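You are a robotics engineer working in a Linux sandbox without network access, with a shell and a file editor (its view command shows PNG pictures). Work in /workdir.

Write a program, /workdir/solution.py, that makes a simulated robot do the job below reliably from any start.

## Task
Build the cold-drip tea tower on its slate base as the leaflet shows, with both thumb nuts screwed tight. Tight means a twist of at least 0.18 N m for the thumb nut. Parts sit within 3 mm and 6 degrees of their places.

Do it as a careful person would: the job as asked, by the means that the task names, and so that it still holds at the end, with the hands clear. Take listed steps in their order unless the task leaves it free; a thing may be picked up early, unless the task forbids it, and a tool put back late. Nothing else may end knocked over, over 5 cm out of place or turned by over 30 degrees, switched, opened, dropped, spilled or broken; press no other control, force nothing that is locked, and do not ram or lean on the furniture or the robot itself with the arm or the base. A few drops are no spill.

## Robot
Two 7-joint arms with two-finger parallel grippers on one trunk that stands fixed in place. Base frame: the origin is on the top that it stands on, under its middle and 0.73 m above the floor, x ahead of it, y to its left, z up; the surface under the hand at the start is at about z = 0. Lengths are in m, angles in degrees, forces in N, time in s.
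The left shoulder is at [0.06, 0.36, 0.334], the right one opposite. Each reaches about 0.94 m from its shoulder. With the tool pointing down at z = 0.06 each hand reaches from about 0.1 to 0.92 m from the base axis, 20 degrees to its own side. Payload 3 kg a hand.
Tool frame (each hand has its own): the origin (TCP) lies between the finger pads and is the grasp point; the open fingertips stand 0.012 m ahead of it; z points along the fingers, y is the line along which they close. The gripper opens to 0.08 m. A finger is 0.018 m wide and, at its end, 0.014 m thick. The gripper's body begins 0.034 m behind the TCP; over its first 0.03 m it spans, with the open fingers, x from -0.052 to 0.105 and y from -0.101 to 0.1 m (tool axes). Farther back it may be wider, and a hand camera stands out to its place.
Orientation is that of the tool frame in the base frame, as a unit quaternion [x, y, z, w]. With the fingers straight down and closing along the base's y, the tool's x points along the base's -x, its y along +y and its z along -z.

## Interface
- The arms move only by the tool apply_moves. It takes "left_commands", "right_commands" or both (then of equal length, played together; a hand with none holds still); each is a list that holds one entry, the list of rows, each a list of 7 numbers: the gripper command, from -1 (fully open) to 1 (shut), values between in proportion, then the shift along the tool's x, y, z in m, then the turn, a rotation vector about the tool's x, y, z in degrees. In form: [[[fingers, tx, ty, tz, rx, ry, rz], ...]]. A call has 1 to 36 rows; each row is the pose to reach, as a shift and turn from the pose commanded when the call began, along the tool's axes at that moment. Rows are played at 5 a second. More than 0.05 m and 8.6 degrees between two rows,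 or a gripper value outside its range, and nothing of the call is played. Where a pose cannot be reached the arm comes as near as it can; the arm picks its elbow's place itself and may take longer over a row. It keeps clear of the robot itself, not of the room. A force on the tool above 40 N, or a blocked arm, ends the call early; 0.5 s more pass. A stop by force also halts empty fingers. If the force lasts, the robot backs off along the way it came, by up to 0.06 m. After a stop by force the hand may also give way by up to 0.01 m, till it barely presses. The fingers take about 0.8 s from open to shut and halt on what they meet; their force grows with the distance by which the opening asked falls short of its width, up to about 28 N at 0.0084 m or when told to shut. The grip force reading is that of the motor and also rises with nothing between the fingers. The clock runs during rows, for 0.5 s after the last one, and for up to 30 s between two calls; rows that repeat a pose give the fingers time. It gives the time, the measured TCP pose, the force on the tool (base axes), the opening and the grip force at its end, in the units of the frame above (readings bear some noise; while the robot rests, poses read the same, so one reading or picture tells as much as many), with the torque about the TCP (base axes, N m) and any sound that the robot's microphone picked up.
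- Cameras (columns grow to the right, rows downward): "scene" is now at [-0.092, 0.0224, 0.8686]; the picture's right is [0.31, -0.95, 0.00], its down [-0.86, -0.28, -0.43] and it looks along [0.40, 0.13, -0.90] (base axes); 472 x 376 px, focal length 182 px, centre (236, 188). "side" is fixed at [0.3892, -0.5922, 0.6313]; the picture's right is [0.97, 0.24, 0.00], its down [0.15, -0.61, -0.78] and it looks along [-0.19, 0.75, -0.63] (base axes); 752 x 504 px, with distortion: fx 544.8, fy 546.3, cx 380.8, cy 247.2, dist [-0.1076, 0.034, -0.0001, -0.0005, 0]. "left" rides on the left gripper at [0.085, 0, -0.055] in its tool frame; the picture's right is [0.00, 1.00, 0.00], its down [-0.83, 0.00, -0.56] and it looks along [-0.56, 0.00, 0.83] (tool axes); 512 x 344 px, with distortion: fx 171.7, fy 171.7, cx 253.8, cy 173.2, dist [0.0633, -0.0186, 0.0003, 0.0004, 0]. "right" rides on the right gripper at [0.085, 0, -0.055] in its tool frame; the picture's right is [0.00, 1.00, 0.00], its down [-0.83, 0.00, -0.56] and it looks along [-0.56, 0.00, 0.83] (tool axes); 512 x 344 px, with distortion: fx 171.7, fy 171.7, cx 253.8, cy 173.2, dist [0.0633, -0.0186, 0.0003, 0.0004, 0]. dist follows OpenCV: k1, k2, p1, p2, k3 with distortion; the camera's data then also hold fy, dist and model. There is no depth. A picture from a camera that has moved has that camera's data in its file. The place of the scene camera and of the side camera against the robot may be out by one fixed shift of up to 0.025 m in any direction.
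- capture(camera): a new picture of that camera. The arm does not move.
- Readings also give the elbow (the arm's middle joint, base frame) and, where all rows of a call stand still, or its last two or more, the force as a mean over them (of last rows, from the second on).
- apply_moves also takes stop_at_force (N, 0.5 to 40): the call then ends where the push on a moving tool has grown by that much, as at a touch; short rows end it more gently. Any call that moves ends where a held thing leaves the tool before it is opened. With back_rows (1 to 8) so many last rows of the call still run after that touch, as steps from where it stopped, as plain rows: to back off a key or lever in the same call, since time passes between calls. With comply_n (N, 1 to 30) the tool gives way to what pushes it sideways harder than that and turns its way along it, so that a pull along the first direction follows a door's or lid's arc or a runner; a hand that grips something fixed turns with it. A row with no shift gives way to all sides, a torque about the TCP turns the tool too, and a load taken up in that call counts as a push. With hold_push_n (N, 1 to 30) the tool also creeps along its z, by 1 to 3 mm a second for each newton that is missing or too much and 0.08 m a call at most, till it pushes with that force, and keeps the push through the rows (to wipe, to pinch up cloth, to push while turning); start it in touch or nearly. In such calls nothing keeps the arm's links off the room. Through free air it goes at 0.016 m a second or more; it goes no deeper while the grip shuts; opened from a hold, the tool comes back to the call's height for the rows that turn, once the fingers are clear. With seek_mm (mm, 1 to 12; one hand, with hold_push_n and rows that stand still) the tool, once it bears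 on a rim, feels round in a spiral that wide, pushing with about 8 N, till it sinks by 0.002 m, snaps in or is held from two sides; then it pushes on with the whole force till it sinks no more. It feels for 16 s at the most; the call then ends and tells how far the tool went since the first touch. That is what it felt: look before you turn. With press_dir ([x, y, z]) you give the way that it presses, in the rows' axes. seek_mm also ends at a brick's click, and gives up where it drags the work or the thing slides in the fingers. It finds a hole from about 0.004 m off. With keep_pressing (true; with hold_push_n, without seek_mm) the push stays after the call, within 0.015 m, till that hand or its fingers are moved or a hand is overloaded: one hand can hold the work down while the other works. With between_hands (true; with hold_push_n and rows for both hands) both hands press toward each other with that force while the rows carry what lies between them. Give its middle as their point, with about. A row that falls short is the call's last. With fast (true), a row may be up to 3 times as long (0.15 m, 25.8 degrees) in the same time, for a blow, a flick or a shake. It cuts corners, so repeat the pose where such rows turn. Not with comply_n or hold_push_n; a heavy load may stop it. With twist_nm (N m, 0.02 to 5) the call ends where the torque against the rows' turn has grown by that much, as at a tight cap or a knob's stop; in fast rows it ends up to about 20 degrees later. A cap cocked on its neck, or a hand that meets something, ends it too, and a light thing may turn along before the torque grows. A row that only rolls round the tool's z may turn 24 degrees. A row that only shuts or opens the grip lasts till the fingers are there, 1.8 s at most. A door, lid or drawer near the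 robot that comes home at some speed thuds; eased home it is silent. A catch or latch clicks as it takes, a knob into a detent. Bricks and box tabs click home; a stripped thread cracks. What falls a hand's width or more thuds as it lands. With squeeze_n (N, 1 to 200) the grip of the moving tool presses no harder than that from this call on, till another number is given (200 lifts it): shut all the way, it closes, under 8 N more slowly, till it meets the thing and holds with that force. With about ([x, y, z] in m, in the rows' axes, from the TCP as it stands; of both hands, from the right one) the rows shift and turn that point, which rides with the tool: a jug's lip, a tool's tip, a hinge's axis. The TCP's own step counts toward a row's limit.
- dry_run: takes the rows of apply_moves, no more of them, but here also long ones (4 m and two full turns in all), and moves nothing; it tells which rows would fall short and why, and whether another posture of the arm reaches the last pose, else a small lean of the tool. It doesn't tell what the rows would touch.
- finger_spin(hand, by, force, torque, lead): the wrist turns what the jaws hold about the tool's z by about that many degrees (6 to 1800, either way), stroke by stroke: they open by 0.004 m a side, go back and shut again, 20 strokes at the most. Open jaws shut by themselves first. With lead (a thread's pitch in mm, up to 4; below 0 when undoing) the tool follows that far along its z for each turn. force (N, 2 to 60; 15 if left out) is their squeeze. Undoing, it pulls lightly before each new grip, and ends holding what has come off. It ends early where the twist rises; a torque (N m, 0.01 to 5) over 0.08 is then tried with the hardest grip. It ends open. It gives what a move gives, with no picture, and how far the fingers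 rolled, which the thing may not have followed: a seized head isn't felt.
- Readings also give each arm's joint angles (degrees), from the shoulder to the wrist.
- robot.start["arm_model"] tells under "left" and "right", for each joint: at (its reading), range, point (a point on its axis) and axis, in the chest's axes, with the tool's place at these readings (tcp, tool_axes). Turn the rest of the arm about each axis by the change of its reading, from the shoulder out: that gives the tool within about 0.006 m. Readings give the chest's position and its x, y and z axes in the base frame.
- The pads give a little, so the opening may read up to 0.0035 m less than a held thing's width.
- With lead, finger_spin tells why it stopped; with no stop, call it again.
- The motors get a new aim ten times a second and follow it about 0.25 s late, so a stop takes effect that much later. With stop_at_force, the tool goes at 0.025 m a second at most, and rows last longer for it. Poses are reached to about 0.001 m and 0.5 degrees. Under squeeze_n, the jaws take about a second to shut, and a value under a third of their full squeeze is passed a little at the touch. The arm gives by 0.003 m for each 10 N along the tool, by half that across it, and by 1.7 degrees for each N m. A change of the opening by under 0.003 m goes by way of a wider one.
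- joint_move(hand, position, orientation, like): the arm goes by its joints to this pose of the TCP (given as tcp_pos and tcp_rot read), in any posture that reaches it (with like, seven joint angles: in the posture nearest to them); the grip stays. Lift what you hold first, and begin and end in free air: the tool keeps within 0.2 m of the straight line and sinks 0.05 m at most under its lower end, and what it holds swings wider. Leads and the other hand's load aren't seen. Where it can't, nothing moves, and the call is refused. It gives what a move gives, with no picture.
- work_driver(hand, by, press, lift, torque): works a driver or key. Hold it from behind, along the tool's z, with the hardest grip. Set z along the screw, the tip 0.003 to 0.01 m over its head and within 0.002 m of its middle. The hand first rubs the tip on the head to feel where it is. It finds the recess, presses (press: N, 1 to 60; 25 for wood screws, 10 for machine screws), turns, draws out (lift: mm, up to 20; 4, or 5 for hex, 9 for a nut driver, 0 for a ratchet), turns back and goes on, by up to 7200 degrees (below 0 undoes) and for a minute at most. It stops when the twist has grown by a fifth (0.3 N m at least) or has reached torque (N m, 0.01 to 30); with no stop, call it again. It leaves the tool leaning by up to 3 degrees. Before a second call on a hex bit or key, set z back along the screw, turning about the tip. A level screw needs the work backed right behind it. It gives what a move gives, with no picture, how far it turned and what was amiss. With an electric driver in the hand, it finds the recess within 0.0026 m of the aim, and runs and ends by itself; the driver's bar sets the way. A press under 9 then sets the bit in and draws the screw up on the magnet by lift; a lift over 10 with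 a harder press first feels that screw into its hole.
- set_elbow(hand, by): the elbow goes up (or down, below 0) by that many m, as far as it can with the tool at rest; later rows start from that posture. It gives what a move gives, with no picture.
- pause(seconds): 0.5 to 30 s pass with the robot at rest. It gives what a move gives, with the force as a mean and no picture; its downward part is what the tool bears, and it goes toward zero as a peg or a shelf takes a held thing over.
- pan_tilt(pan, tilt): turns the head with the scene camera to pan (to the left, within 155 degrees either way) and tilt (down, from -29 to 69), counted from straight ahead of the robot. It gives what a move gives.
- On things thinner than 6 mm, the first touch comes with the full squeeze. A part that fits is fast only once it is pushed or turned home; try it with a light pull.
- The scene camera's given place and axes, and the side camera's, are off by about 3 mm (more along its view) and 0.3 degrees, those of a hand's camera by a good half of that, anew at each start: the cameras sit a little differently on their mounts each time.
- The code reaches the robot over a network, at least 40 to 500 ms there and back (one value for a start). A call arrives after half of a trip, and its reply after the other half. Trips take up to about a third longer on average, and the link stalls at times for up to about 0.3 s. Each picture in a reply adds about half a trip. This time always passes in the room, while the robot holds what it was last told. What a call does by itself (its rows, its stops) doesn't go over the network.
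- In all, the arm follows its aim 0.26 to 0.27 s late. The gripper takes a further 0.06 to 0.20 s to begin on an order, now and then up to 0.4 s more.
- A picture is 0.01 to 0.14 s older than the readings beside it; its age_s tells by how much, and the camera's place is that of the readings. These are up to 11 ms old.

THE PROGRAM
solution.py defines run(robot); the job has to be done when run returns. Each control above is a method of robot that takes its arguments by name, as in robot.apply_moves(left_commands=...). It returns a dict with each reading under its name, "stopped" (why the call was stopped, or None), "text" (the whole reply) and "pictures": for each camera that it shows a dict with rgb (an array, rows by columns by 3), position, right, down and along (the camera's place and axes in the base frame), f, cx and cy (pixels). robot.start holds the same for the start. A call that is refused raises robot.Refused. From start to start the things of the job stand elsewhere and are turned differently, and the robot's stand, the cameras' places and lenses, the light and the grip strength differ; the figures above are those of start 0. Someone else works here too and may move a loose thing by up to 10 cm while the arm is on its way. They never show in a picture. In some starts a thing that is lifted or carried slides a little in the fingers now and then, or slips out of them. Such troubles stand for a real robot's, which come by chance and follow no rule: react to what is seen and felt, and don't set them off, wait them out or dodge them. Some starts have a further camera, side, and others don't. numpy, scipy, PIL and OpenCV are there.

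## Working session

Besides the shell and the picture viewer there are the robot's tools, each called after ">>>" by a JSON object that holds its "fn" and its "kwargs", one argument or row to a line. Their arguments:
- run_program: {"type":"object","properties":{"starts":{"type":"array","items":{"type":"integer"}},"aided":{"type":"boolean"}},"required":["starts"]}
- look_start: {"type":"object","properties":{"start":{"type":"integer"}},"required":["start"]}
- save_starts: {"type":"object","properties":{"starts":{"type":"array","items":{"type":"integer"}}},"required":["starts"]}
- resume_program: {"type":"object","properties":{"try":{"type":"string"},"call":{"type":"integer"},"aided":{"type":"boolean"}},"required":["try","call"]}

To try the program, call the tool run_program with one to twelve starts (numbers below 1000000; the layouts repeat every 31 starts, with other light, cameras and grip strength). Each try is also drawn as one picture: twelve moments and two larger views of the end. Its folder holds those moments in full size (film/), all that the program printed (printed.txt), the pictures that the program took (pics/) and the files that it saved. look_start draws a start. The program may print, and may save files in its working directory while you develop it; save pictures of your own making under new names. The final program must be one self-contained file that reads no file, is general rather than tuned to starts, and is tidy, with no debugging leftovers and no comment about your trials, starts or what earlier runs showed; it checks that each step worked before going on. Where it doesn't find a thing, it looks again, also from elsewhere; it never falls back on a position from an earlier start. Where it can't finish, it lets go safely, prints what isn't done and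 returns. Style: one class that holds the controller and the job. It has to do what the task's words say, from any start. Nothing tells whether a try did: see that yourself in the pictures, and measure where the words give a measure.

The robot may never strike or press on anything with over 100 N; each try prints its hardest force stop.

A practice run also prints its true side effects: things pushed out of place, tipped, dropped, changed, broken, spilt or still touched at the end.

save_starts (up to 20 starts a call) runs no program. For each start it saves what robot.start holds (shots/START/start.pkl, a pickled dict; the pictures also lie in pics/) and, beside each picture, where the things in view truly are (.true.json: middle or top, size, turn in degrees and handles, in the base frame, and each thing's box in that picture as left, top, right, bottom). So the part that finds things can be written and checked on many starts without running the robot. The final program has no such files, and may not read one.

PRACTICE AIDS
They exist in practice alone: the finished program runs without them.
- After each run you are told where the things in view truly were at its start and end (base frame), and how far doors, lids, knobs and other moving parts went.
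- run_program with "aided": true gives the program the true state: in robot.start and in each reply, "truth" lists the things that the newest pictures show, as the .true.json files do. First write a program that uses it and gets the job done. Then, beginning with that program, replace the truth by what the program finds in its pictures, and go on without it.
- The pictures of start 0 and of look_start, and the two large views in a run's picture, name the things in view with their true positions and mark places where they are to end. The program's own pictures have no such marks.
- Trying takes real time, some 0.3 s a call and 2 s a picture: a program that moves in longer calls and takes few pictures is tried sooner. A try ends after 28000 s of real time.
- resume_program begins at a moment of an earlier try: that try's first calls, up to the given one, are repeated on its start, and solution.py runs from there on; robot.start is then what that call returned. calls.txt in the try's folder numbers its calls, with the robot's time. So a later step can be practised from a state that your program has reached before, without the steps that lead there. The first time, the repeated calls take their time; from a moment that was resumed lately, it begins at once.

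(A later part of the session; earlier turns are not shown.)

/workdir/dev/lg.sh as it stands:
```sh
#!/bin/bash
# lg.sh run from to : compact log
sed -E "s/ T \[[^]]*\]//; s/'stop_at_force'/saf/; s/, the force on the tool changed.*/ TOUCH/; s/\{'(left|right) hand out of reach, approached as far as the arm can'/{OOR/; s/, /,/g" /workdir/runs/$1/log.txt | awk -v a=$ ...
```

```bash
cd /workdir; f(){ W=420 dev/lg.sh $1 $2 $3 | grep -vE "SEEN|BASEMET|MARK" | sed -E "s/ F \[[^]]*\]//; s/ w [0-9.]+ [0-9.]+//" | cut -c1-260; echo; }; f 021_start1 456 462; f 021_start6 456 467; f 021_start6 492 500;  f 021_start6 635 641; f 021_start6 656 666; f 021_start6 684 694; f 021_start6 717 724
```

```text
 456 1142.6 PLACED leaf chamber [1.0,0.0] [0.104,0.172] tilt 0 yaw 170.0 87.0
 456 1142.6 PLAN right lean 15 yaws 330.0 340.0 relay None at [91.6,207.2]
 457 1149.5     r 19r  p [93.4,207.2,179.4] [-30.0,14.9] q [77,14,7,127,21,35,98]  
 458 1149.5 FIND filter True moved [3.0,0.7] err [-0.4,0.9] z [0.0,0.078] tilt 0
 459 1151.3     r 5r  p [93.4,207.8,115.0] [-29.9,14.9] q [80,22,6,127,25,27,93]  {OOR: "row 5 (row 5: the arm would meet the robot's body; short by 0.007 m and 0.0 degrees)"}
 460 1152.2     r 1r  p [93.3,207.9,115.2] [-30.0,14.9] q [80,22,6,127,25,27,93]  {OOR: "row 1 (row 1: the arm would meet the robot's body; short by 0.006 m and 0.0 degrees)"}
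 461 1153.0     r 1r  p [93.4,208.1,113.9] [-30.0,14.9] q [79,22,6,127,25,27,93]  {OOR: "row 1 (row 1: the arm would meet the robot's body; short by 0.004 m and 0.0 degrees)"}
 462 1153.8     r 1r  p [93.4,208.1,114.0] [-30.0,14.9] q [79,22,6,127,25,27,93]  {OOR: "row 1 (row 1: the arm would meet the robot's body; short by 0.004 m and 0.0 degrees)"}
 462 1153.8 SETBACK the right hand did not get through: not there

 456  991.2 PLACED thumb nut [0.1,0.3] [0.124,0.145] tilt 0 yaw -14.0 -85.0
 456  991.2 PLAN right lean -15 yaws 100.0 30.0 relay None at [217.6,288.1]
 457  999.9     l 36r  p [-28.7,784.2,357.8] [103.4,-0.2] q [-48,-32,-47,136,-25,69,22]  
 458 1001.1     l 3r  p [-49.7,779.3,360.2] [104.4,-0.1] q [-50,-33,-48,136,-25,70,21]  
 459 1003.4     l joint_move  p [-49.5,779.1,360.1] [104.5,-0.2] q [-101,-21,-3,137,-1,64,1]  
 460 1013.3     r 36r  p [534.4,-205.5,237.9] [34.1,-10.0] q [-34,-7,52,142,15,34,-28]  
 461 1019.5     r 28r  p [218.6,288.3,157.2] [99.8,-14.9] q [37,36,40,110,-29,31,-7]  
 462 1021.4     r joint_move  p [218.9,288.3,157.4] [100.0,-15.1] q [73,28,3,112,11,27,-33]  
 463 1021.4 FIND leaf chamber True moved [-0.9,1.4] err [-0.4,0.5] z [0.0,0.068] tilt 0
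 464 1022.9     r 5r  p [216.9,288.6,112.0] [100.0,-15.2] q [73,33,4,111,11,23,-34]  {OOR: "row 4 (row 4: the arm would meet the robot's body; short by 0.01 m and 0.0 degrees)"}
 465 1023.8     r 2r  p [216.9,288.6,112.2] [100.0,-15.2] q [73,33,4,111,11,23,-34]  {OOR: "row 1 (row 1: the arm would meet the robot's body; short by 0.012 m and 0.0 degrees)"}
 466 1024.6     r 2r  p [216.9,288.6,112.1] [100.0,-15.2] q [73,33,4,111,11,23,-34]  {OOR: "row 1 (row 1: the arm would meet the robot's body; short by 0.012 m and 0.0 degrees)"}
 467 1025.3     r 2r  p [216.9,288.6,112.1] [100.0,-15.2] q [73,33,4,111,11,23,-34]  {OOR: "row 1 (row 1: the arm would meet the robot's body; short by 0.012 m and 0.0 degrees)"}
 467 1025.3 SETBACK the right hand did not get through: not there

 492 1095.2 STOCK missing [] leaflet [0.6386 0.0104 2.8009] base [ 0.3409 -0.0339 94.9816] [('drip valve',[472.9,-70.8]),('leaf chamber',[216.2,288.9]),('water globe',[408.6,-325.8]),('lid',[55.4,-196.4]),('filter',[340.8,-203.0])]
 492 1095.2 TRUTH [('pillar',[0.336,0.038,0.19],4)]
 492 1095.2 PLAN right lean 25 yaws 260.0 330.0 relay None at [216.2,288.9]
 493 1107.5     r 36r  p [217.9,289.8,159.2] [-100.3,25.1] q [35,35,40,114,-54,19,-146]  
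 494 1108.5     r 2r  p [216.3,289.0,157.9] [-99.9,25.3] q [35,35,39,115,-54,18,-146]  
 495 1110.5     r joint_move  p [216.2,289.0,157.7] [-99.9,25.1] q [72,27,4,119,0,9,-184]  
 496 1110.5 FIND leaf chamber True moved [0.7,1.0] err [-0.1,0.9] z [0.0,0.068] tilt 0
 497 1111.9     r 5r  p [217.7,289.3,127.1] [-99.9,24.9] q [72,31,4,118,-1,6,-184]  {OOR: "row 3 (row 3: the arm would meet the robot's body; short by 0.011 m and 0.0 degrees)"}
 498 1112.7     r 3r  p [217.7,289.3,127.3] [-99.9,25.1] q [72,31,4,118,-1,6,-184]  {OOR: "row 1 (row 1: the arm would meet the robot's body; short by 0.013 m and 0.0 degrees)"}
 499 1113.5     r 3r  p [217.7,289.3,127.3] [-99.9,25.1] q [72,31,4,118,-1,6,-184]  {OOR: "row 1 (row 1: the arm would meet the robot's body; short by 0.013 m and 0.0 degrees)"}
 500 1114.3     r 3r  p [217.7,289.3,127.2] [-99.9,25.1] q [72,31,4,118,-1,6,-184]  {OOR: "row 1 (row 1: the arm would meet the robot's body; short by 0.013 m and 0.0 degrees)"}
 500 1114.3 SETBACK the right hand did not get through: not there

 635 1356.8 PLACED water globe [0.0,0.0] [0.194,0.268] tilt 0 yaw 88.0 -85.0
 635 1356.8 PLAN left lean 15 yaws 40.0 210.0 relay None at [55.5,-196.5]
 636 1363.6     l 22r  p [54.1,-196.1,130.0] [40.0,15.0] q [72,18,18,132,17,22,113]  
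 637 1363.6 FIND lid True moved [-2.1,-1.2] err [-0.7,-0.6] z [0.0,0.027] tilt 0
 638 1364.8     l 5r  p [54.4,-196.6,113.4] [40.0,15.0] q [75,20,15,132,20,20,110]  {OOR: "row 2 (row 2: the arm would meet the robot's body; short by 0.012 m and 0.0 degrees)"}
 639 1365.5     l 4r  p [54.4,-196.5,113.4] [40.0,15.0] q [75,20,15,132,20,20,110]  {OOR: "row 1 (row 1: the arm would meet the robot's body; short by 0.014 m and 0.0 degrees)"}
 640 1366.3     l 4r  p [54.4,-196.5,113.4] [40.0,15.0] q [75,20,15,132,20,20,110]  {OOR: "row 1 (row 1: the arm would meet the robot's body; short by 0.014 m and 0.0 degrees)"}
 641 1367.1     l 4r  p [54.4,-196.5,113.4] [40.0,15.0] q [75,20,15,132,20,20,110]  {OOR: "row 1 (row 1: the arm would meet the robot's body; short by 0.015 m and 0.0 degrees)"}
 641 1367.1 SETBACK the left hand did not get through: not there

 656 1409.8 STOCK missing [] leaflet [0.6386 0.0104 2.8009] base [ 0.3392 -0.0305 94.9481] [('lid',[55.4,-196.4])]
 656 1409.8 TRUTH [('pillar',[0.336,0.038,0.19],4)]
 656 1409.8 PLAN left lean -15 yaws 220.0 210.0 relay None at [55.4,-196.4]
 657 1418.7     r 36r  p [-0.4,-783.5,359.3] [-98.5,1.6] q [-44,-32,-47,135,-24,71,21]  
 658 1420.1     r 4r  p [-49.4,-780.1,359.6] [-104.4,-0.1] q [-48,-33,-49,135,-26,70,22]  
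 659 1422.5     r joint_move  p [-49.3,-779.8,359.2] [-104.4,-0.2] q [-102,-21,-3,137,-1,64,1]  
 660 1431.8     l 36r  p [278.8,113.1,310.2] [-87.8,-11.3] q [10,-52,34,162,40,64,-72]  
 661 1437.8     l 27r  p [54.3,-196.4,131.4] [-139.8,-15.4] q [-49,-24,139,129,53,33,-91]  
 662 1437.8 FIND lid True moved [-1.2,-0.5] err [0.2,0.2] z [0.0,0.027] tilt 0
 663 1439.1     l 5r  p [55.5,-197.5,113.7] [-139.8,-15.4] q [-52,-26,143,128,56,32,-93]  {OOR: "row 2 (row 2: the arm would meet the robot's body; short by 0.012 m and 0.0 degrees)"}
 664 1439.9     l 4r  p [55.4,-197.5,113.9] [-139.8,-15.4] q [-52,-26,143,128,56,32,-93]  {OOR: "row 1 (row 1: the arm would meet the robot's body; short by 0.014 m and 0.0 degrees)"}
 665 1440.7     l 4r  p [55.4,-197.5,113.8] [-139.8,-15.4] q [-52,-26,143,128,56,32,-93]  {OOR: "row 1 (row 1: the arm would meet the robot's body; short by 0.015 m and 0.0 degrees)"}
 666 1441.5     l 4r  p [55.3,-197.5,113.8] [-139.8,-15.4] q [-52,-26,143,128,56,32,-93]  {OOR: "row 1 (row 1: the arm would meet the robot's body; short by 0.015 m and 0.0 degrees)"}
 666 1441.5 SETBACK the left hand did not get through: not there

 684 1497.6 STOCK missing [] leaflet [0.6386 0.0104 2.8009] base [ 0.3392 -0.0305 94.9481] [('lid',[54.5,-197.5])]
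 684 1497.6 TRUTH [('pillar',[0.336,0.038,0.19],4)]
 684 1497.6 PLAN left lean 35 yaws 30.0 210.0 relay None at [54.5,-197.5]
 685 1507.0     r 36r  p [3.5,-786.2,356.9] [-98.2,1.5] q [-43,-32,-48,135,-24,71,21]  
 686 1508.4     r 4r  p [-48.0,-779.8,360.7] [-104.5,-0.1] q [-48,-34,-49,135,-26,70,22]  
 687 1510.7     r joint_move  p [-47.6,-780.0,360.8] [-104.5,-0.1] q [-101,-21,-3,137,-1,64,1]  
 688 1521.4     l 36r  p [528.8,184.1,323.4] [56.7,22.7] q [-44,-5,56,123,27,71,57]  
 689 1528.4     l 32r  p [55.1,-199.8,127.3] [30.0,35.0] q [-40,-34,123,127,87,56,52]  
 690 1528.4 FIND lid True moved [-1.2,0.6] err [-0.6,0.1] z [0.0,0.027] tilt 0
 691 1529.5     l 5r  p [55.0,-199.8,119.9] [30.0,35.0] q [-42,-34,125,127,87,55,52]  {OOR: "row 1 (row 1: the arm would meet the robot's body; short by 0.006 m and 0.0 degrees)"}
 692 1530.2     l 5r  p [54.9,-199.7,119.8] [30.0,35.0] q [-42,-34,125,127,87,55,52]  {OOR: "row 1 (row 1: the arm would meet the robot's body; short by 0.013 m and 0.0 degrees)"}
 693 1531.0     l 5r  p [54.9,-199.7,119.8] [30.0,35.0] q [-42,-34,125,127,87,55,52]  {OOR: "row 1 (row 1: the arm would meet the robot's body; short by 0.012 m and 0.0 degrees)"}
 694 1531.8     l 5r  p [54.9,-199.7,119.8] [30.0,35.0] q [-42,-34,125,127,87,55,52]  {OOR: "row 1 (row 1: the arm would meet the robot's body; short by 0.013 m and 0.0 degrees)"}
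 694 1531.8 SETBACK the left hand did not get through: not there

 717 1588.1 STOCK missing [] leaflet [0.6386 0.0104 2.8009] base [ 0.3392 -0.0305 94.9481] [('lid',[55.5,-196.3])]
 717 1588.1 TRUTH [('pillar',[0.336,0.038,0.19],4)]
 717 1588.1 PLAN left lean 0 yaws 230.0 210.0 relay None at [55.5,-196.3]
 718 1598.3     r 36r  p [-2.1,-782.9,361.0] [-98.6,1.3] q [-44,-33,-47,135,-25,71,21]  
 719 1599.7     r 4r  p [-49.8,-779.6,361.0] [-104.5,-0.0] q [-48,-34,-49,135,-27,70,22]  
 720 1602.0     r joint_move  p [-49.9,-779.9,360.9] [-104.5,-0.1] q [-102,-21,-2,136,-1,64,1]  
 721 1611.3     l 36r  p [240.5,83.7,178.3] [-88.9,0.1] q [14,-31,51,166,37,41,-58]  
 722 1615.0     l 20r  p [58.3,-9.8,140.4] [-129.8,-0.0] q [65,-8,28,162,9,26,-46]  {OOR: "row 10 (row 10: the arm would meet the robot's body; short by 0.009 m and 0.0 degrees)"}
 723 1616.4     l joint_move  p [58.0,-9.8,140.5] [-129.8,-0.1] q [88,-7,2,162,1,26,-40]  
 723 1616.4 SETBACK the left hand did not get through: no way
 723 1616.4 EXC Traceback (most recent call last):
```

```bash
cd /workdir; f(){ W=420 dev/lg.sh $1 $2 $3 | grep -vE "SEEN|BASEMET|MARK" | sed -E "s/ F \[[^]]*\]//; s/ w [0-9.]+ [0-9.]+//" | cut -c1-260; echo; }; f 021_start11 394 397; f 021_start11 484 501;  f 021_start10 453 456; f 021_start10 505 509; f 021_start10 530 539;  f 021_start10 561 566
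```

```text
 394  996.1     l 1r {'squeeze_n': 200} p [72.8,-179.3,32.2] [-90.2,0.3] q [79,31,8,127,-12,23,7]  
 396  998.6     l 7r  p [72.3,-178.5,131.7] [-90.2,0.3] q [76,17,13,130,-7,34,4]  
 396  998.6 SETBACK the left hand did not get through: no way
 397 1002.8     l 5r  p [72.6,-178.4,192.1] [-90.2,0.3] q [74,10,14,129,-4,42,2]  

 484 1242.9     l 1r {'squeeze_n': 200} p [68.8,-180.0,31.1] [-90.0,0.1] q [90,31,-1,127,1,22,-1]  
 486 1245.5     l 7r  p [68.3,-179.5,131.5] [-90.0,0.1] q [91,17,-2,130,1,34,-1]  
 486 1245.5 SETBACK the left hand did not get through: no way
 487 1249.8     l 4r  p [68.5,-180.2,191.3] [-90.0,0.1] q [91,10,-2,128,0,42,-1]  
 488 1255.7     l 14r  p [69.2,-179.6,132.0] [-90.0,0.1] q [53,21,36,129,-21,36,14]  
 489 1257.5     l joint_move  p [69.8,-179.5,131.8] [-90.0,0.2] q [86,17,2,129,-1,34,0]  
 490 1257.5 HOLD drip valve met 0.87 change [0.4,0.0,-0.5] [-0.0,0.4,-0.0] err [-0.2,1.7,-0.3] tilt 0
 491 1258.8     l 1r  p [68.7,-179.7,131.4] [-90.0,0.2] q [86,17,3,129,-2,34,0]  
 492 1263.1     l 18r {saf: 3} p [69.1,-180.4,42.5] [-90.0,0.1] q [86,29,2,128,-3,23,1]  
 493 1265.5     l 9r {saf: 3} p [69.1,-180.1,31.1] [-90.0,0.1] q [86,31,2,127,-3,22,2] stopped in row 8 (left hand): the force on the tool changed by as much as was asked; the comman 
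 494 1266.6     l 1r  p [69.1,-180.0,31.0] [-90.0,0.1] q [86,31,2,127,-3,22,2]  
 495 1268.7     l 7r  p [69.5,-180.5,131.1] [-90.0,-0.1] q [84,17,4,129,-2,34,1]  
 496 1270.7     l 6r  p [68.6,-179.8,220.3] [-90.0,-0.1] q [83,7,6,128,-1,45,0]  
 497 1271.6     r 1r  p [-49.3,-779.8,359.8] [-104.6,-0.4] q [-102,-21,-3,137,-1,64,1]  
 497 1271.6 SETBACK the left hand did not get through: no way
 498 1284.1     l 1r  p [68.6,-179.9,220.0] [-90.0,0.1] q [83,7,6,128,-1,45,0]  
 499 1285.1     r 1r  p [-49.3,-779.8,359.8] [-104.6,-0.4] q [-102,-21,-3,137,-1,64,1]  
 499 1285.1 SETBACK the left hand did not get through: no way
 500 1296.7     l 1r  p [68.6,-179.9,220.1] [-90.0,0.1] q [83,7,6,128,-1,45,0]  
 501 1297.6     r 1r  p [-49.4,-779.8,359.8] [-104.6,-0.4] q [-102,-21,-3,137,-1,64,1]  
 501 1297.6 SETBACK the left hand did not get through: no way
 501 1297.6 EXC Traceback (most recent call last):

 453 1010.0 PLACED thumb nut [0.3,0.7] [0.124,0.145] tilt 0 yaw 96.0 106.0
 453 1010.0 PLAN right lean 45 yaws 330.0 0.0 relay [0.34 0.24 0.  ] at [-13.0,192.9]
 454 1015.7     r joint_move  p [195.0,141.6,203.1] [-129.8,-0.4] q [35,8,40,132,-7,43,-150]  
 455 1017.6     r joint_move  p [195.1,141.2,202.5] [-129.8,-0.4] q [71,6,4,132,-1,42,-155]  
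 455 1017.6 SETBACK the right hand did not get through: no way
 456 1020.8     l 1r  p [-51.9,778.0,360.4] [104.5,-0.3] q [-102,-21,-3,137,-2,64,1]  

 505 1163.3 STOCK missing [] leaflet [ 0.5907 -0.04    2.1243] base [  0.214    0.0735 106.6768] [('drip valve',[415.5,45.5]),('leaf chamber',[-11.8,194.1]),('water globe',[355.4,-227.8]),('lid',[89.7,-172.9]),('filter',[206.1,-246.5])]
 505 1163.3 TRUTH [('yoke',[0.215,0.076,0.154],5)]
 505 1163.3 PLAN left lean 55 yaws 200.0 310.0 relay [0.34 0.24 0.  ] at [-11.8,194.1]
 506 1175.8     r 36r  p [3.1,-783.8,358.2] [-98.3,1.7] q [-43,-33,-48,135,-24,71,21]  
 507 1177.3     r 4r  p [-50.2,-780.5,359.4] [-104.3,-0.2] q [-48,-34,-50,135,-27,70,22]  
 508 1179.8     r joint_move  p [-50.0,-780.4,359.7] [-104.4,-0.3] q [-102,-21,-3,137,-1,64,1]  
 508 1179.8 SETBACK the left hand did not get through: no way
 509 1186.6     l 1r  p [-50.6,780.2,359.6] [104.7,-0.2] q [-102,-21,-3,137,-1,64,1]  

 530 1239.4 STOCK missing [] leaflet [ 0.5907 -0.04    2.1243] base [  0.214    0.0735 106.6768] [('drip valve',[415.3,45.7]),('leaf chamber',[-10.0,194.2]),('water globe',[355.9,-228.6]),('lid',[89.8,-173.0]),('filter',[206.1,-246.6])]
 530 1239.4 TRUTH [('yoke',[0.215,0.076,0.154],5)]
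 530 1239.4 PLAN left lean 55 yaws 310.0 310.0 relay [0.34 0.24 0.  ] at [-10.0,194.2]
 531 1253.1     r 36r  p [3.6,-783.4,358.2] [-98.2,1.1] q [-44,-33,-47,136,-25,71,21]  
 532 1254.6     r 4r  p [-51.4,-780.3,362.1] [-104.3,0.1] q [-48,-34,-50,135,-26,71,21]  
 533 1257.0     r joint_move  p [-51.6,-780.1,361.9] [-104.4,0.1] q [-102,-21,-3,136,-1,65,0]  
 534 1265.0     l 36r  p [213.3,163.0,213.3] [-7.0,39.6] q [-18,-35,57,156,38,91,0]  
 535 1269.3     l 18r  p [-9.8,192.1,160.2] [-49.7,55.1] q [18,-35,73,165,48,96,-7]  
 536 1271.2     l joint_move  p [-10.0,192.3,159.9] [-49.7,55.1] q [47,-16,39,167,36,82,7]  
 537 1273.5     l joint_move  p [-10.1,191.9,160.4] [-49.5,55.1] q [93,-14,-10,168,27,76,15]  
 538 1273.5 FIND leaf chamber False moved [0.0,0.0] err [2.0,-2.8] z [0.0,0.068] tilt 0
 538 1273.5 SETBACK the leaf chamber is not where it was
 539 1275.4     l 4r  p [-9.4,192.6,220.6] [-49.5,55.0] q [92,-26,-11,167,24,87,23]  

 561 1335.0 STOCK missing [] leaflet [ 0.5907 -0.04    2.1243] base [  0.214    0.0735 106.6768] [('drip valve',[415.7,45.7]),('leaf chamber',[35.2,198.4]),('water globe',[355.6,-228.2]),('lid',[89.7,-173.0]),('filter',[206.2,-246.5])]
 561 1335.0 TRUTH [('yoke',[0.215,0.076,0.154],5)]
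 561 1335.0 PLAN right lean 25 yaws 330.0 330.0 relay None at [35.2,198.4]
 562 1343.0     r 18r  p [33.9,199.1,160.5] [-29.7,25.0] q [57,17,34,132,31,25,91]  
 563 1344.5     r joint_move  p [33.7,198.7,160.3] [-29.7,25.0] q [79,14,12,131,42,29,84]  
 564 1344.5 FIND leaf chamber True moved [-47.6,-1.0] err [-0.4,0.4] z [0.0,0.068] tilt 0
 565 1345.8     r 1r  p [33.6,198.7,160.3] [-29.7,25.0] q [79,14,12,131,42,28,84]  
 565 1345.8 SETBACK the leaf chamber is out of reach
 566 1348.1     l 1r  p [-49.5,780.2,359.3] [104.3,-0.5] q [-102,-21,-2,137,-2,64,1]  
```

```bash
cd /workdir && wc -l src/* dev/*.py && cat src/a_head.py src/b_shapes.py src/c_init.py
```

```text
    39 src/a_head.py
    62 src/b_shapes.py
    17 src/c_init.py
   250 src/d_motion.py
   227 src/e_vision.py
   251 src/f_world.py
   258 src/g_job.py
   134 src/h_main.py
   119 dev/aided1.py
    17 dev/close.py
    13 dev/data.py
     9 dev/ed.py
    29 dev/fake.py
    37 dev/geo.py
    76 dev/harness.py
    47 dev/lib0.py
    25 dev/m_api.py
    23 dev/m_closeups.py
    20 dev/m_fine.py
    21 dev/m_nut.py
   274 dev/motion.py
    17 dev/moves.py
    16 dev/sheet.py
    12 dev/ss.py
    45 dev/survey1.py
     7 dev/truth.py
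    45 dev/tune.py
    26 dev/vis.py
  2116 total
"""Builds the cold-drip tea tower with two arms and their hand cameras."""
import cv2
import numpy as np
from scipy.spatial.transform import Rotation

HANDS = ("left", "right")
SIDE = {"left": 1.0, "right": -1.0}
SHOULDER = {hand: np.array([0.06, 0.36 * SIDE[hand], 0.334]) for hand in HANDS}
LINKS = np.array([(0, 0, 0), (0, 0, 0), (0, 0, .316), (.0825, 0, 0), (-.0825, 0, .384), (0, 0, 0), (-.088, 0, .207)])
UP = np.array([0.0, 0.0, 1.0])

# Balls that cover an arm: link, centre in the link's frame, radius.  Link 6 is the tool.
ARM_BALLS = (
    [(0, 0, y, 0, .066) for y in (-.065, .065)]
    + [(2, 0, 0, z, .066) for z in (-.2, -.1)]
    + [(3, 0, y, 0, .068) for y in (-.05, .05)]
    + [(4, 0, 0, z, .07) for z in (-.3, -.22)]
    + [(4, 0, y, z, r) for y, z, r in ((.04, -.14, .06), (.07, -.07, .055), (.075, 0, .062), (0, 0, .062))]
    + [(5, -.088, 0, z, .058) for z in (-.01, .035)]
    + [(6, 0, 0, -.14, .05), (6, 0, .07, -.138, .034), (6, 0, -.07, -.138, .034)]
    + [(6, 0, y, -.098, .032) for y in np.linspace(-.075, .075, 7)]
    + [(6, 0, y, -.07, .025) for y in np.linspace(-.08, .08, 7)]
    + [(6, x, y, -.044, .01) for x in (-.011, .011) for y in np.linspace(-.092, .092, 14)]
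    + [(6, -.037, y, z, .018) for y in (-.018, .018) for z in (-.072, -.095)]
    + [(6, .094, 0, -.068, .025), (6, .065, 0, -.085, .012), (6, .045, 0, -.096, .012)]
)
# Balls of one finger: distance from its pad, place along the tool's z, radius.
FINGER_BALLS = ((.007, .004, .008), (.009, -.006, .009), (.014, -.017, .011), (.015, -.027, .012))
# Convex pieces of one finger as its camera sees them; a corner is (half width, distance from the pad, tool z).
HAND_HULLS = (((.0095, 0, .0125), (.0095, .0145, .0125), (.0095, 0, -.007), (.0095, .0145, -.007)),
              ((.0095, .008, -.005), (.0095, .0145, -.005), (.011, .016, -.028), (.011, .027, -.026)),
              ((.011, .002, -.03), (.011, .027, -.026), (.011, 0, -.038), (.011, .027, -.038)))
PALM_EDGE = np.array([0.018, 0, -0.0365])
MOUNT_SLACK = np.array([.002, .002, .002, .003, .003, .003])
CAMERA = np.array([[0.085, 0, -0.055], [-0.56, 0, 0.83]])
# How far a fit may move a thing that stands on the table, and a little more for what the arm's readings miss.
FLAT = np.array([.002, .002, 0, 0, 0, .02])
STEADY = np.array([0, 0, .001, .002, .002, 0])
NUDGES = [(0, 0), (0, 0)] + [r * np.array([np.cos(a), np.sin(a)]) for r, n in ((.0013, 5), (.0026, 8)) for a in np.arange(n) * 6.28 / n]

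# Each part in mm: radius, height, lowest place of the fingertips on it, width between the pads.
PARTS = {
    "yoke": (39, 14, 2.5, 13.5), "drip valve": (27, 40, 20, 53.5), "pillar": (13.5, 90, 78, 26),
    "leaf chamber": (29.5, 68, 44, 49), "carafe": (36, 80, 64, 47), "water globe": (36, 74, 63, 51),
    "lid": (28, 27, 13.5, 16.5), "filter": (21, 78, 66, 12.5), "thumb nut": (13.5, 21, 4.5, 26),
}
PARTS = {kind: np.array(sizes) / 1000 for kind, sizes in PARTS.items()}
# The leaflet's steps: the part, its place along the base, and the height of its foot as it enters and at rest.
STEPS = (
    ("carafe", 0, .024, .020), ("pillar", -.07, .139, .020), ("pillar", .07, .139, .020), ("yoke", 0, .139, .110),
    ("thumb nut", -.07, .139, .131), ("thumb nut", .07, .139, .131), ("leaf chamber", 0, .124, .104),
    ("filter", 0, .172, .109), ("drip valve", 0, .172, .164), ("water globe", 0, .204, .194), ("lid", 0, .268, .261),
)
TABLE = (-0.08, 0.68, -0.47, 0.66)
# Where each camera stands to see the whole table: x, y, yaw.
SURVEY = {"left": ((.47, .42, 0), (.25, .45, 0), (.2, .1, -45), (.45, .12, -20)), "right": ((.45, -.2, 0), (.2, -.15, 45))}
LEANS = (0, 15, -15, 25, -25, 35, -35, 45, 55)
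LIFT = 0.1
# The nuts: the height of a tight one's foot, the height of the grip on it, and its thread's lead in mm.
NUT_TIGHT, NUT_GRIP, LEAD = 0.124, 0.144, 1.25

# What the cameras see of each thing: a colour and its drums, in mm.  A drum is (x, half length, half width, radius,
# foot, top); a negative radius makes it a hole.
SHAPES = {
    "base": {"grey": [(0, 99.7, 59.8, 0, 0, 20)],
             "brass": [(0, 0, 0, 36.4, 22, 23), (0, 0, 0, -33.6, 22, 23), (-70, 0, 0, 3.7, 20, 138), (70, 0, 0, 3.7, 20, 138)]},
    "carafe": {"dark": [(0, 0, 0, 23.7, 67.8, 80)]},
    "pillar": {"wood": [(0, 0, 0, 13.3, 1.5, 8.3), (0, 0, 0, 9.6, 8.3, 82.8), (0, 0, 0, 13.3, 82.8, 89.5)]},
    "yoke": {"wood": [(0, 0, 0, 39, 0, 14), (0, 70, 0, 17, 0, 14), (0, 0, 0, -26, 0, 14)]},
    "thumb nut": {"brass": [(0, 0, 0, 9.7, 0, 5.6), (0, 0, 0, 13.4, 5.6, 18.8), (0, 0, 0, 11.6, 18.8, 20.2),
                            (0, 0, 0, 9.5, 20.2, 21.6)]},
    "leaf chamber": {"dark": [(0, 0, 0, 24.9, 65, 68)], "cork": [(0, 0, 0, 29, 20.2, 32.5)]},
    "filter": {"white": [(0, 0, 0, 20.6, 4.3, 7.8)]},
    "drip valve": {"solid": [(0, 0, 0, 20.5, 0, 9.2), (0, 0, 0, 26.9, 9.2, 40.6)]},
    "water globe": {"dark": [(0, 0, 0, 25.7, 64.2, 73.7)]},
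    "lid": {"wood": [(0, 0, 0, 22, 0, 8.6), (0, 0, 0, 27.9, 8.6, 12), (0, 0, 0, 8.5, 12, 27)]},
}
# How each thing is told from the rest: the step of the search in mm, the yaws to try, and level loops of
# (colour, share of the loop that shows it, or below 0 that must not, x, half length, half width, radius, height).
SIGNS = {
    "base": (12, range(0, 180, 12), [("grey", .8, 0, 90, 50, 0, 20), ("grey", -.6, 0, 100, 60, 12, 12)]),
    "leaflet": (10, range(-12, 13, 3), [("paper", .9, -88, 0, 205, 0, 14), ("paper", -.8, -106, 0, 205, 0, 0),
                                        ("paper", .9, -50, 0, 205, 0, 80)]),
    "carafe": (4, [0], [("dark", .8, 0, 0, 0, 22.5, 76), ("dark", -.9, 0, 0, 0, 11, 76), ("green", .3, 0, 0, 0, 23, 71),
                        ("blue", -.4, 0, 0, 0, 23, 71), ("wood", -.5, 0, 0, 0, 22.5, 76)]),
    "pillar": (5, [0], [("wood", .9, 0, 0, 0, 9, 88), ("wood", .9, 0, 0, 0, 4, 60), ("wood", .9, 0, 0, 0, 4, 30),
                        ("wood", .9, 0, 0, 0, 8, 5), ("wood", -.9, 0, 0, 0, 21, 88), ("wood", -.9, 0, 0, 0, 26, 5)]),
    "yoke": (7, range(0, 180, 12), [("wood", .9, 0, 0, 0, 32.5, 12), ("wood", -.8, 0, 0, 0, 10, 7),
                                    ("wood", .9, -62, 16, 0, 8, 12), ("wood", .9, 62, 16, 0, 8, 12),
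                                    ("wood", -.6, 0, 50, 0, 52, 7)]),
    "thumb nut": (5, [0], [("brass", .9, 0, 0, 0, 3, 15), ("brass", .9, 0, 0, 0, 9.5, 15), ("brass", -.3, 0, 0, 0, 24, 12),
                           ("table", .7, 0, 0, 0, 24, 12)]),
    "leaf chamber": (4, [0], [("dark", .7, 0, 0, 0, 23.5, 66), ("cork", .5, 0, 0, 0, 27.5, 27), ("cork", -.8, 0, 0, 0, 39, 27),
                              ("wood", -.4, 0, 0, 0, 23.5, 66), ("grey", -.6, 0, 0, 0, 20, 40), ("wood", -.4, 0, 0, 0, 10, 27)]),
    "filter": (6, [0], [("white", .8, 0, 0, 0, 15, 5), ("white", -.6, 0, 0, 0, 29, 3)]),
    "drip valve": (6, [0], [("grey", .8, 0, 0, 0, 21, 40), ("grey", .8, 0, 0, 0, 9, 40), ("grey", -.6, 0, 0, 0, 36, 38),
                            ("solid", .9, 0, 0, 0, 21, 14)]),
    "water globe": (4, [0], [("dark", .7, 0, 0, 0, 24.5, 71), ("dark", -.9, 0, 0, 0, 12, 71), ("blue", .25, 0, 0, 0, 25, 68),
                             ("green", -.6, 0, 0, 0, 25, 68), ("wood", -.5, 0, 0, 0, 24.5, 71)]),
    "lid": (6, [0], [("wood", .9, 0, 0, 0, 22, 11), ("wood", .9, 0, 0, 0, 9, 11), ("wood", -.6, 0, 0, 0, 38, 9)]),
}


class TeaTower:
    def __init__(self, robot):
        self.robot = robot
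        self.state = dict(robot.start)
        self.limits = np.radians(robot.start["arm_model"]["left"]["range"])
        self.opening = {hand: 0.08 for hand in HANDS}
        self.load = {hand: None for hand in HANDS}
        self.mount = {hand: np.zeros(6) for hand in HANDS}
        self.leaflet = None
        self.base = None
        self.loose = []
        self.built = []
        self.held = None
        self.barred = []
        self.decoys = []
```

```bash
cd /workdir && cat src/d_motion.py
```

```text
    # ------------------------------------------------------------------ kinematics

    @staticmethod
    def turn(axis, angle):
        """Rotation matrices about y or z, for any array of angles in radians."""
        c, s = np.cos(angle), np.sin(angle)
        o, l = np.zeros_like(c), np.ones_like(c)
        rows = (c, -s, o, s, c, o, o, o, l) if axis == "z" else (c, o, s, o, l, o, -s, o, c)
        return np.stack(rows, -1).reshape(np.shape(angle) + (3, 3))

    def attitude(self, yaw, lean=0.0):
        """The tool pointing down, turned by yaw; a positive lean raises its camera."""
        yaw, lean = np.broadcast_arrays(np.radians(yaw), np.radians(lean))
        return self.turn("z", yaw) @ self.turn("y", np.pi + lean)

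    @staticmethod
    def yaw_and_lean(rot):
        return np.degrees(np.arctan2(-rot[0, 1], rot[1, 1])), np.degrees(np.arctan2(rot[2, 0], -rot[2, 2]))

    @staticmethod
    def bearing(hand, point):
        offset = np.asarray(point)[..., :2] - SHOULDER[hand][:2]
        return np.degrees(np.arctan2(offset[..., 1], offset[..., 0]))

    def twist(self, hand, point, yaw):
        """The yaw counted from the arm's own direction, within the range of the last joint."""
        middle = -45 * SIDE[hand]
        return (yaw - self.bearing(hand, point) - middle + 180) % 360 - 180 + middle

    def frames(self, hand, joints):
        """Origins (n, 7, 3) and axes (n, 7, 3, 3) of the links for n postures."""
        origin = np.tile(SHOULDER[hand], (len(joints), 1))
        axes = np.tile(np.eye(3), (len(joints), 1, 1))
        origins, rotations = [], []
        for i, link in enumerate(LINKS):
            origin = origin + axes @ link
            axes = axes @ (self.turn("y", joints[:, i]) if i % 2 else self.turn("z", -SIDE[hand] * joints[:, i]))
            origins.append(origin)
            rotations.append(axes)
        return np.stack(origins, 1), np.stack(rotations, 1)

    def solve(self, hand, joints, points, rots, rounds):
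        """The postures nearest to the given ones that reach the poses, and their room to the joint limits."""
        low, high = self.limits.T
        for _ in range(rounds + 1):
            origins, axes = self.frames(hand, joints)
            spin = -SIDE[hand] * axes[:, :, :, 2]
            spin[:, 1::2] = axes[:, 1::2, :, 1]
            jacobian = np.concatenate([np.cross(spin, origins[:, 6:] - origins), 0.3 * spin], 2)
            error = np.hstack([points - origins[:, 6],
                               0.3 * Rotation.from_matrix(rots @ axes[:, 6].transpose(0, 2, 1)).as_rotvec()])
            for _ in range(2):
                square = jacobian.transpose(0, 2, 1) @ jacobian + 1e-5 * np.eye(6)
                step = (jacobian @ np.linalg.solve(square, error[..., None]))[..., 0]
                held = ((joints <= low) & (step < 0)) | ((joints >= high) & (step > 0))
                if not held.any():
                    break
                jacobian[held] = 0
            joints = np.clip(joints + step / np.maximum(1, np.abs(step).max(1, keepdims=True) / 0.4), low, high)
        room = np.degrees(np.minimum(joints - low, high - joints))
        room[:, 3] = np.minimum(room[:, 3], np.degrees(joints[:, 3]) - 40)
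        return joints, np.where(np.linalg.norm(error, axis=1) < 0.002, room.min(1), -90.0)

    def posture(self, hand, points, yaws, leans):
        """Elbow-up postures for the poses, and their room to the joint limits in degrees."""
        seed = np.tile([0.0, 10, 0, 130, 0, 40, 0], (len(points), 1))
        seed[:, 0] = -SIDE[hand] * self.bearing(hand, points)
        seed[:, 6] = SIDE[hand] * self.twist(hand, points, yaws)
        rots = self.attitude(yaws, leans)
        joints, room = self.solve(hand, np.radians(seed), points, rots, 14)
        for who, point, rot in self.barred:
            room[(who == hand) & (np.linalg.norm((points - point)[:, :2], axis=1) < 0.03) & ((rots * rot).sum((1, 2)) > 2.9)] = -90
        return joints, room

    # ------------------------------------------------------------------ clearance

    def balls(self, hand, joints, opening, load=None):
        """Centres (n, m, 3) and radii (m) of the balls that cover the arm and its load."""
        rows = ARM_BALLS + [(6, 0, s * (opening / 2 + y), z, r) for s in (-1, 1) for y, z, r in FINGER_BALLS]
        rows = np.array(rows + [(6, *ball) for ball in (load or [])])
        origins, axes = self.frames(hand, joints)
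        link = rows[:, 0].astype(int)
        return origins[:, link] + np.einsum("nmij,mj->nmi", axes[:, link], rows[:, 1:4]), rows[:, 4]

    @staticmethod
    def distance(points, solids):
        """Distance from points to the nearest upright solid (x, y, yaw, half x, half y, rounding, foot, top)."""
        nearest = np.full(points.shape[:-1], np.inf)
        for x, y, yaw, half_x, half_y, rounding, foot, top in solids:
            dx, dy = points[..., 0] - x, points[..., 1] - y
            if half_x or half_y:
                c, s = np.cos(np.radians(yaw)), np.sin(np.radians(yaw))
                dx, dy = np.abs(c * dx + s * dy) - half_x, np.abs(c * dy - s * dx) - half_y
                across = np.hypot(np.maximum(dx, 0), np.maximum(dy, 0)) + np.minimum(np.maximum(dx, dy), 0) - rounding
            else:
                across = np.hypot(dx, dy) - rounding
            along = np.maximum(foot - points[..., 2], points[..., 2] - top)
            outside = np.hypot(np.maximum(across, 0), np.maximum(along, 0))
            nearest = np.minimum(nearest, outside + np.minimum(np.maximum(across, along), 0))
        return nearest

    def robot_solids(self, hand, other_joints=None):
        """The mast, the arms' feet and the other arm."""
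        other = HANDS[hand == "left"]
        solids = [(0, 0, 0, 0, 0, .055, 0, .09), (-.02, 0, 0, .09, .03, 0, .08, .11)]
        solids += [(-0.15 * (z + .05), 0, 0, 0, 0, .033, z, z + .1) for z in np.arange(.1, .9, .1)]
        for x, y, _ in SHOULDER.values():
            solids += [(x, y, 0, 0, 0, .072, 0, .06), (x, y, 0, 0, 0, .064, 0, .3), (x - .085, y, 0, .07, .095, 0, 0, .03),
                       (x - .07, y, 0, .07, .07, 0, 0, .13)]
        centres, radii = self.balls(other, self.joints(other)[None] if other_joints is None else other_joints, 0.08)
        solids += [(x, y, 0, 0, 0, r, z - r, z + r) for (x, y, z), r in zip(centres[0], radii) if r > .024]
        return solids

    def clearance(self, hand, joints, solids, opening, load=None):
        """For each posture, the gap between the moving arm and the solids, the table or its own shoulder."""
        centres, radii = self.balls(hand, joints, opening, load)
        gaps = self.distance(centres[:, 4:], solids) - radii[4:]
        table = (centres[..., 2] - radii)[:, :len(ARM_BALLS)].min(1)
        own = np.linalg.norm(centres[:, 8:, None] - centres[:, None, :4], axis=3) - radii[8:, None] - radii[:4]
        return np.minimum(np.minimum(gaps.min(1), table), own.min((1, 2)) + 0.03)

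    # ------------------------------------------------------------------ moving

    def call(self, control, **arguments):
        reply = getattr(self.robot, control)(**arguments)
        self.state.update(reply)
        return reply

    def pose(self, hand):
        return np.array(self.state[hand + "_tcp_pos"]), Rotation.from_quat(self.state[hand + "_tcp_rot"]).as_matrix()

    def joints(self, hand):
        return np.radians(self.state[hand + "_joint angles"])

    def play(self, hand, poses, **options):
        """Moves the tool through the poses, one row each; returns why it was stopped, or None."""
        grip = float(np.clip(1 - self.opening[hand] / 0.04, -1, 1))
        for first in range(0, len(poses), 36):
            point, rot = self.pose(hand)
            part = poses[first:first + 36]
            rows = [[grip, *(rot.T @ (p - point)).tolist(), *Rotation.from_matrix(rot.T @ r).as_rotvec(degrees=True).tolist()]
                    for p, r in part]
            stopped = self.call("apply_moves", **{hand + "_commands": [rows]}, **options)["stopped"]
            self.check_grip(hand)
            if stopped or np.linalg.norm(self.pose(hand)[0] - part[-1][0]) > 0.008:
                return stopped or "not there"
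        return None

    def check_grip(self, hand):
        """Notices a part that has left the fingers."""
        if self.held and self.held["hand"] == hand:
            kind = self.held["part"]["kind"]
            if self.state[hand + "_gripper_force"] < 3 or self.state[hand + "_grip_width"] < PARTS[kind][3] - 0.006:
                self.load[hand] = self.held = None
                raise RuntimeError(f"the {kind} slipped out of the fingers")

    def line(self, start, end, step):
        """Poses along a straight line, no more than step apart."""
        turn = Rotation.from_matrix(start[1].T @ end[1]).as_rotvec()
        count = int(max(np.linalg.norm(end[0] - start[0]) / step, np.linalg.norm(turn) / 0.1) + 0.999) or 1
        return [(start[0] + (end[0] - start[0]) * t, start[1] @ Rotation.from_rotvec(turn * t).as_matrix())
                for t in np.arange(1, count + 1) / count]

    def slide(self, hand, point, rot=None, step=0.02, **options):
        end = np.array(point, float), self.pose(hand)[1] if rot is None else rot
        return self.play(hand, self.line(self.pose(hand), end, step), **options)

    def within_reach(self, hand, way):
        """Pushes rows of (radius, bearing, height, twist, lean) out or in till the wrist can follow."""
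        way = way.copy()
        twist, lean = np.radians(way[:, 3]), np.radians(way[:, 4])
        out = np.sin(lean) * np.cos(twist)
        flat = np.sqrt(1 - out ** 2)
        rise = way[:, 2] + 0.207 * np.cos(lean) + 0.088 * out * np.cos(lean) / flat - 0.334
        aside = (0.207 + 0.088 * out / flat) * np.sin(lean) * np.sin(twist)
        near, far = (np.sqrt(np.maximum(reach ** 2 - rise ** 2 - aside ** 2, 0.01)) for reach in (0.24, 0.69))
        offset = 0.207 * out - 0.088 * flat
        way[:, 0] = np.clip(way[:, 0], near - offset, far - offset)
        return way

    def polar(self, hand, point, yaw, lean):
        radius = np.linalg.norm(point[:2] - SHOULDER[hand][:2])
        return np.array([radius, self.bearing(hand, point), point[2], self.twist(hand, point, yaw), lean])

    def sweep(self, hand, corners, step):
        """Poses along arcs round the shoulder through the corners, easing into each."""
        ways = []
        for a, b in zip(corners, corners[1:]):
            change = b - a
            length = np.linalg.norm([change[0], np.radians(change[1]) * max(a[0], b[0]), change[2]])
            angle = np.hypot(change[1] + change[3], change[4])
            if length > 1e-4 or angle > 0.1:
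                count = int(1.2 * max(length / step, angle / 7.5)) + 2
                t = np.arange(1, count + 1) / count
                ways.append(a + np.outer(t - 0.19 * np.sin(2 * np.pi * t) / (2 * np.pi), change))
        way = np.vstack(ways) if ways else corners[-1][None]
        way[:-1] = self.within_reach(hand, way[:-1])
        bearing = np.radians(way[:, 1])
        points = np.column_stack([SHOULDER[hand][0] + way[:, 0] * np.cos(bearing),
                                  SHOULDER[hand][1] + way[:, 0] * np.sin(bearing), way[:, 2]])
        return list(zip(points, self.attitude(way[:, 1] + way[:, 3], way[:, 4])))

    def follow(self, hand, joints, poses):
        """The postures that the arm is expected to pass, or None where it could not follow."""
        passed = []
        for point, rot in poses:
            joints, room = self.solve(hand, joints.reshape(1, 7), point[None], rot[None], 3)
            if room[0] < 0:
                return None
            passed.append(joints[0])
        return np.array(passed)

    def route(self, hand, point, yaw, lean, solids):
        """The lowest way over everything to the pose; failing that, the one with the widest gap."""
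        start = self.polar(hand, self.pose(hand)[0], *self.yaw_and_lean(self.pose(hand)[1]))
        end = self.polar(hand, point, yaw, lean)
        step = 0.028 if self.load[hand] else 0.04
        best, widest = None, 0.002
        heights = [None] + [z for z in np.arange(0.1, 0.5, 0.04) if z > min(start[2], end[2])]
        for radius in (None, 0.33, 0.5):
            for height in heights:
                corners = [start, end]
                if height is not None:
                    over = np.array(corners)
                    over[:, 2] = np.maximum(height, over[:, 2])
                    middle = [] if radius is None else [np.array([radius, *corner[1:]]) for corner in over]
                    corners = [start, *self.within_reach(hand, np.array([over[0], *middle, over[1]])), end]
                elif radius is not None:
                    continue
                poses = [self.pose(hand)]
                for pose in self.sweep(hand, corners, step):
                    poses += self.line(poses[-1], pose, 0.044) if self.apart(poses[-1], pose) else [pose]
                joints = self.follow(hand, self.joints(hand), poses)
                if joints is None:
                    continue
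                gaps = self.clearance(hand, joints, solids, self.opening[hand], self.load[hand])
                points = np.array([p for p, _ in poses])
                away = np.minimum(np.linalg.norm(points - points[0], axis=1) * 0.3 + gaps[0],
                                  np.linalg.norm(points - points[-1], axis=1) * 0.3 + gaps[-1])
                tight = gaps < np.minimum(0.025, away - 0.002)
                if not tight.any():
                    return poses[1:]
                if gaps[tight].min() > widest:
                    best, widest = poses[1:], gaps[tight].min()
        return best

    @staticmethod
    def apart(a, b):
        return np.linalg.norm(a[0] - b[0]) > 0.045 or Rotation.from_matrix(a[1].T @ b[1]).magnitude() > 0.14
```

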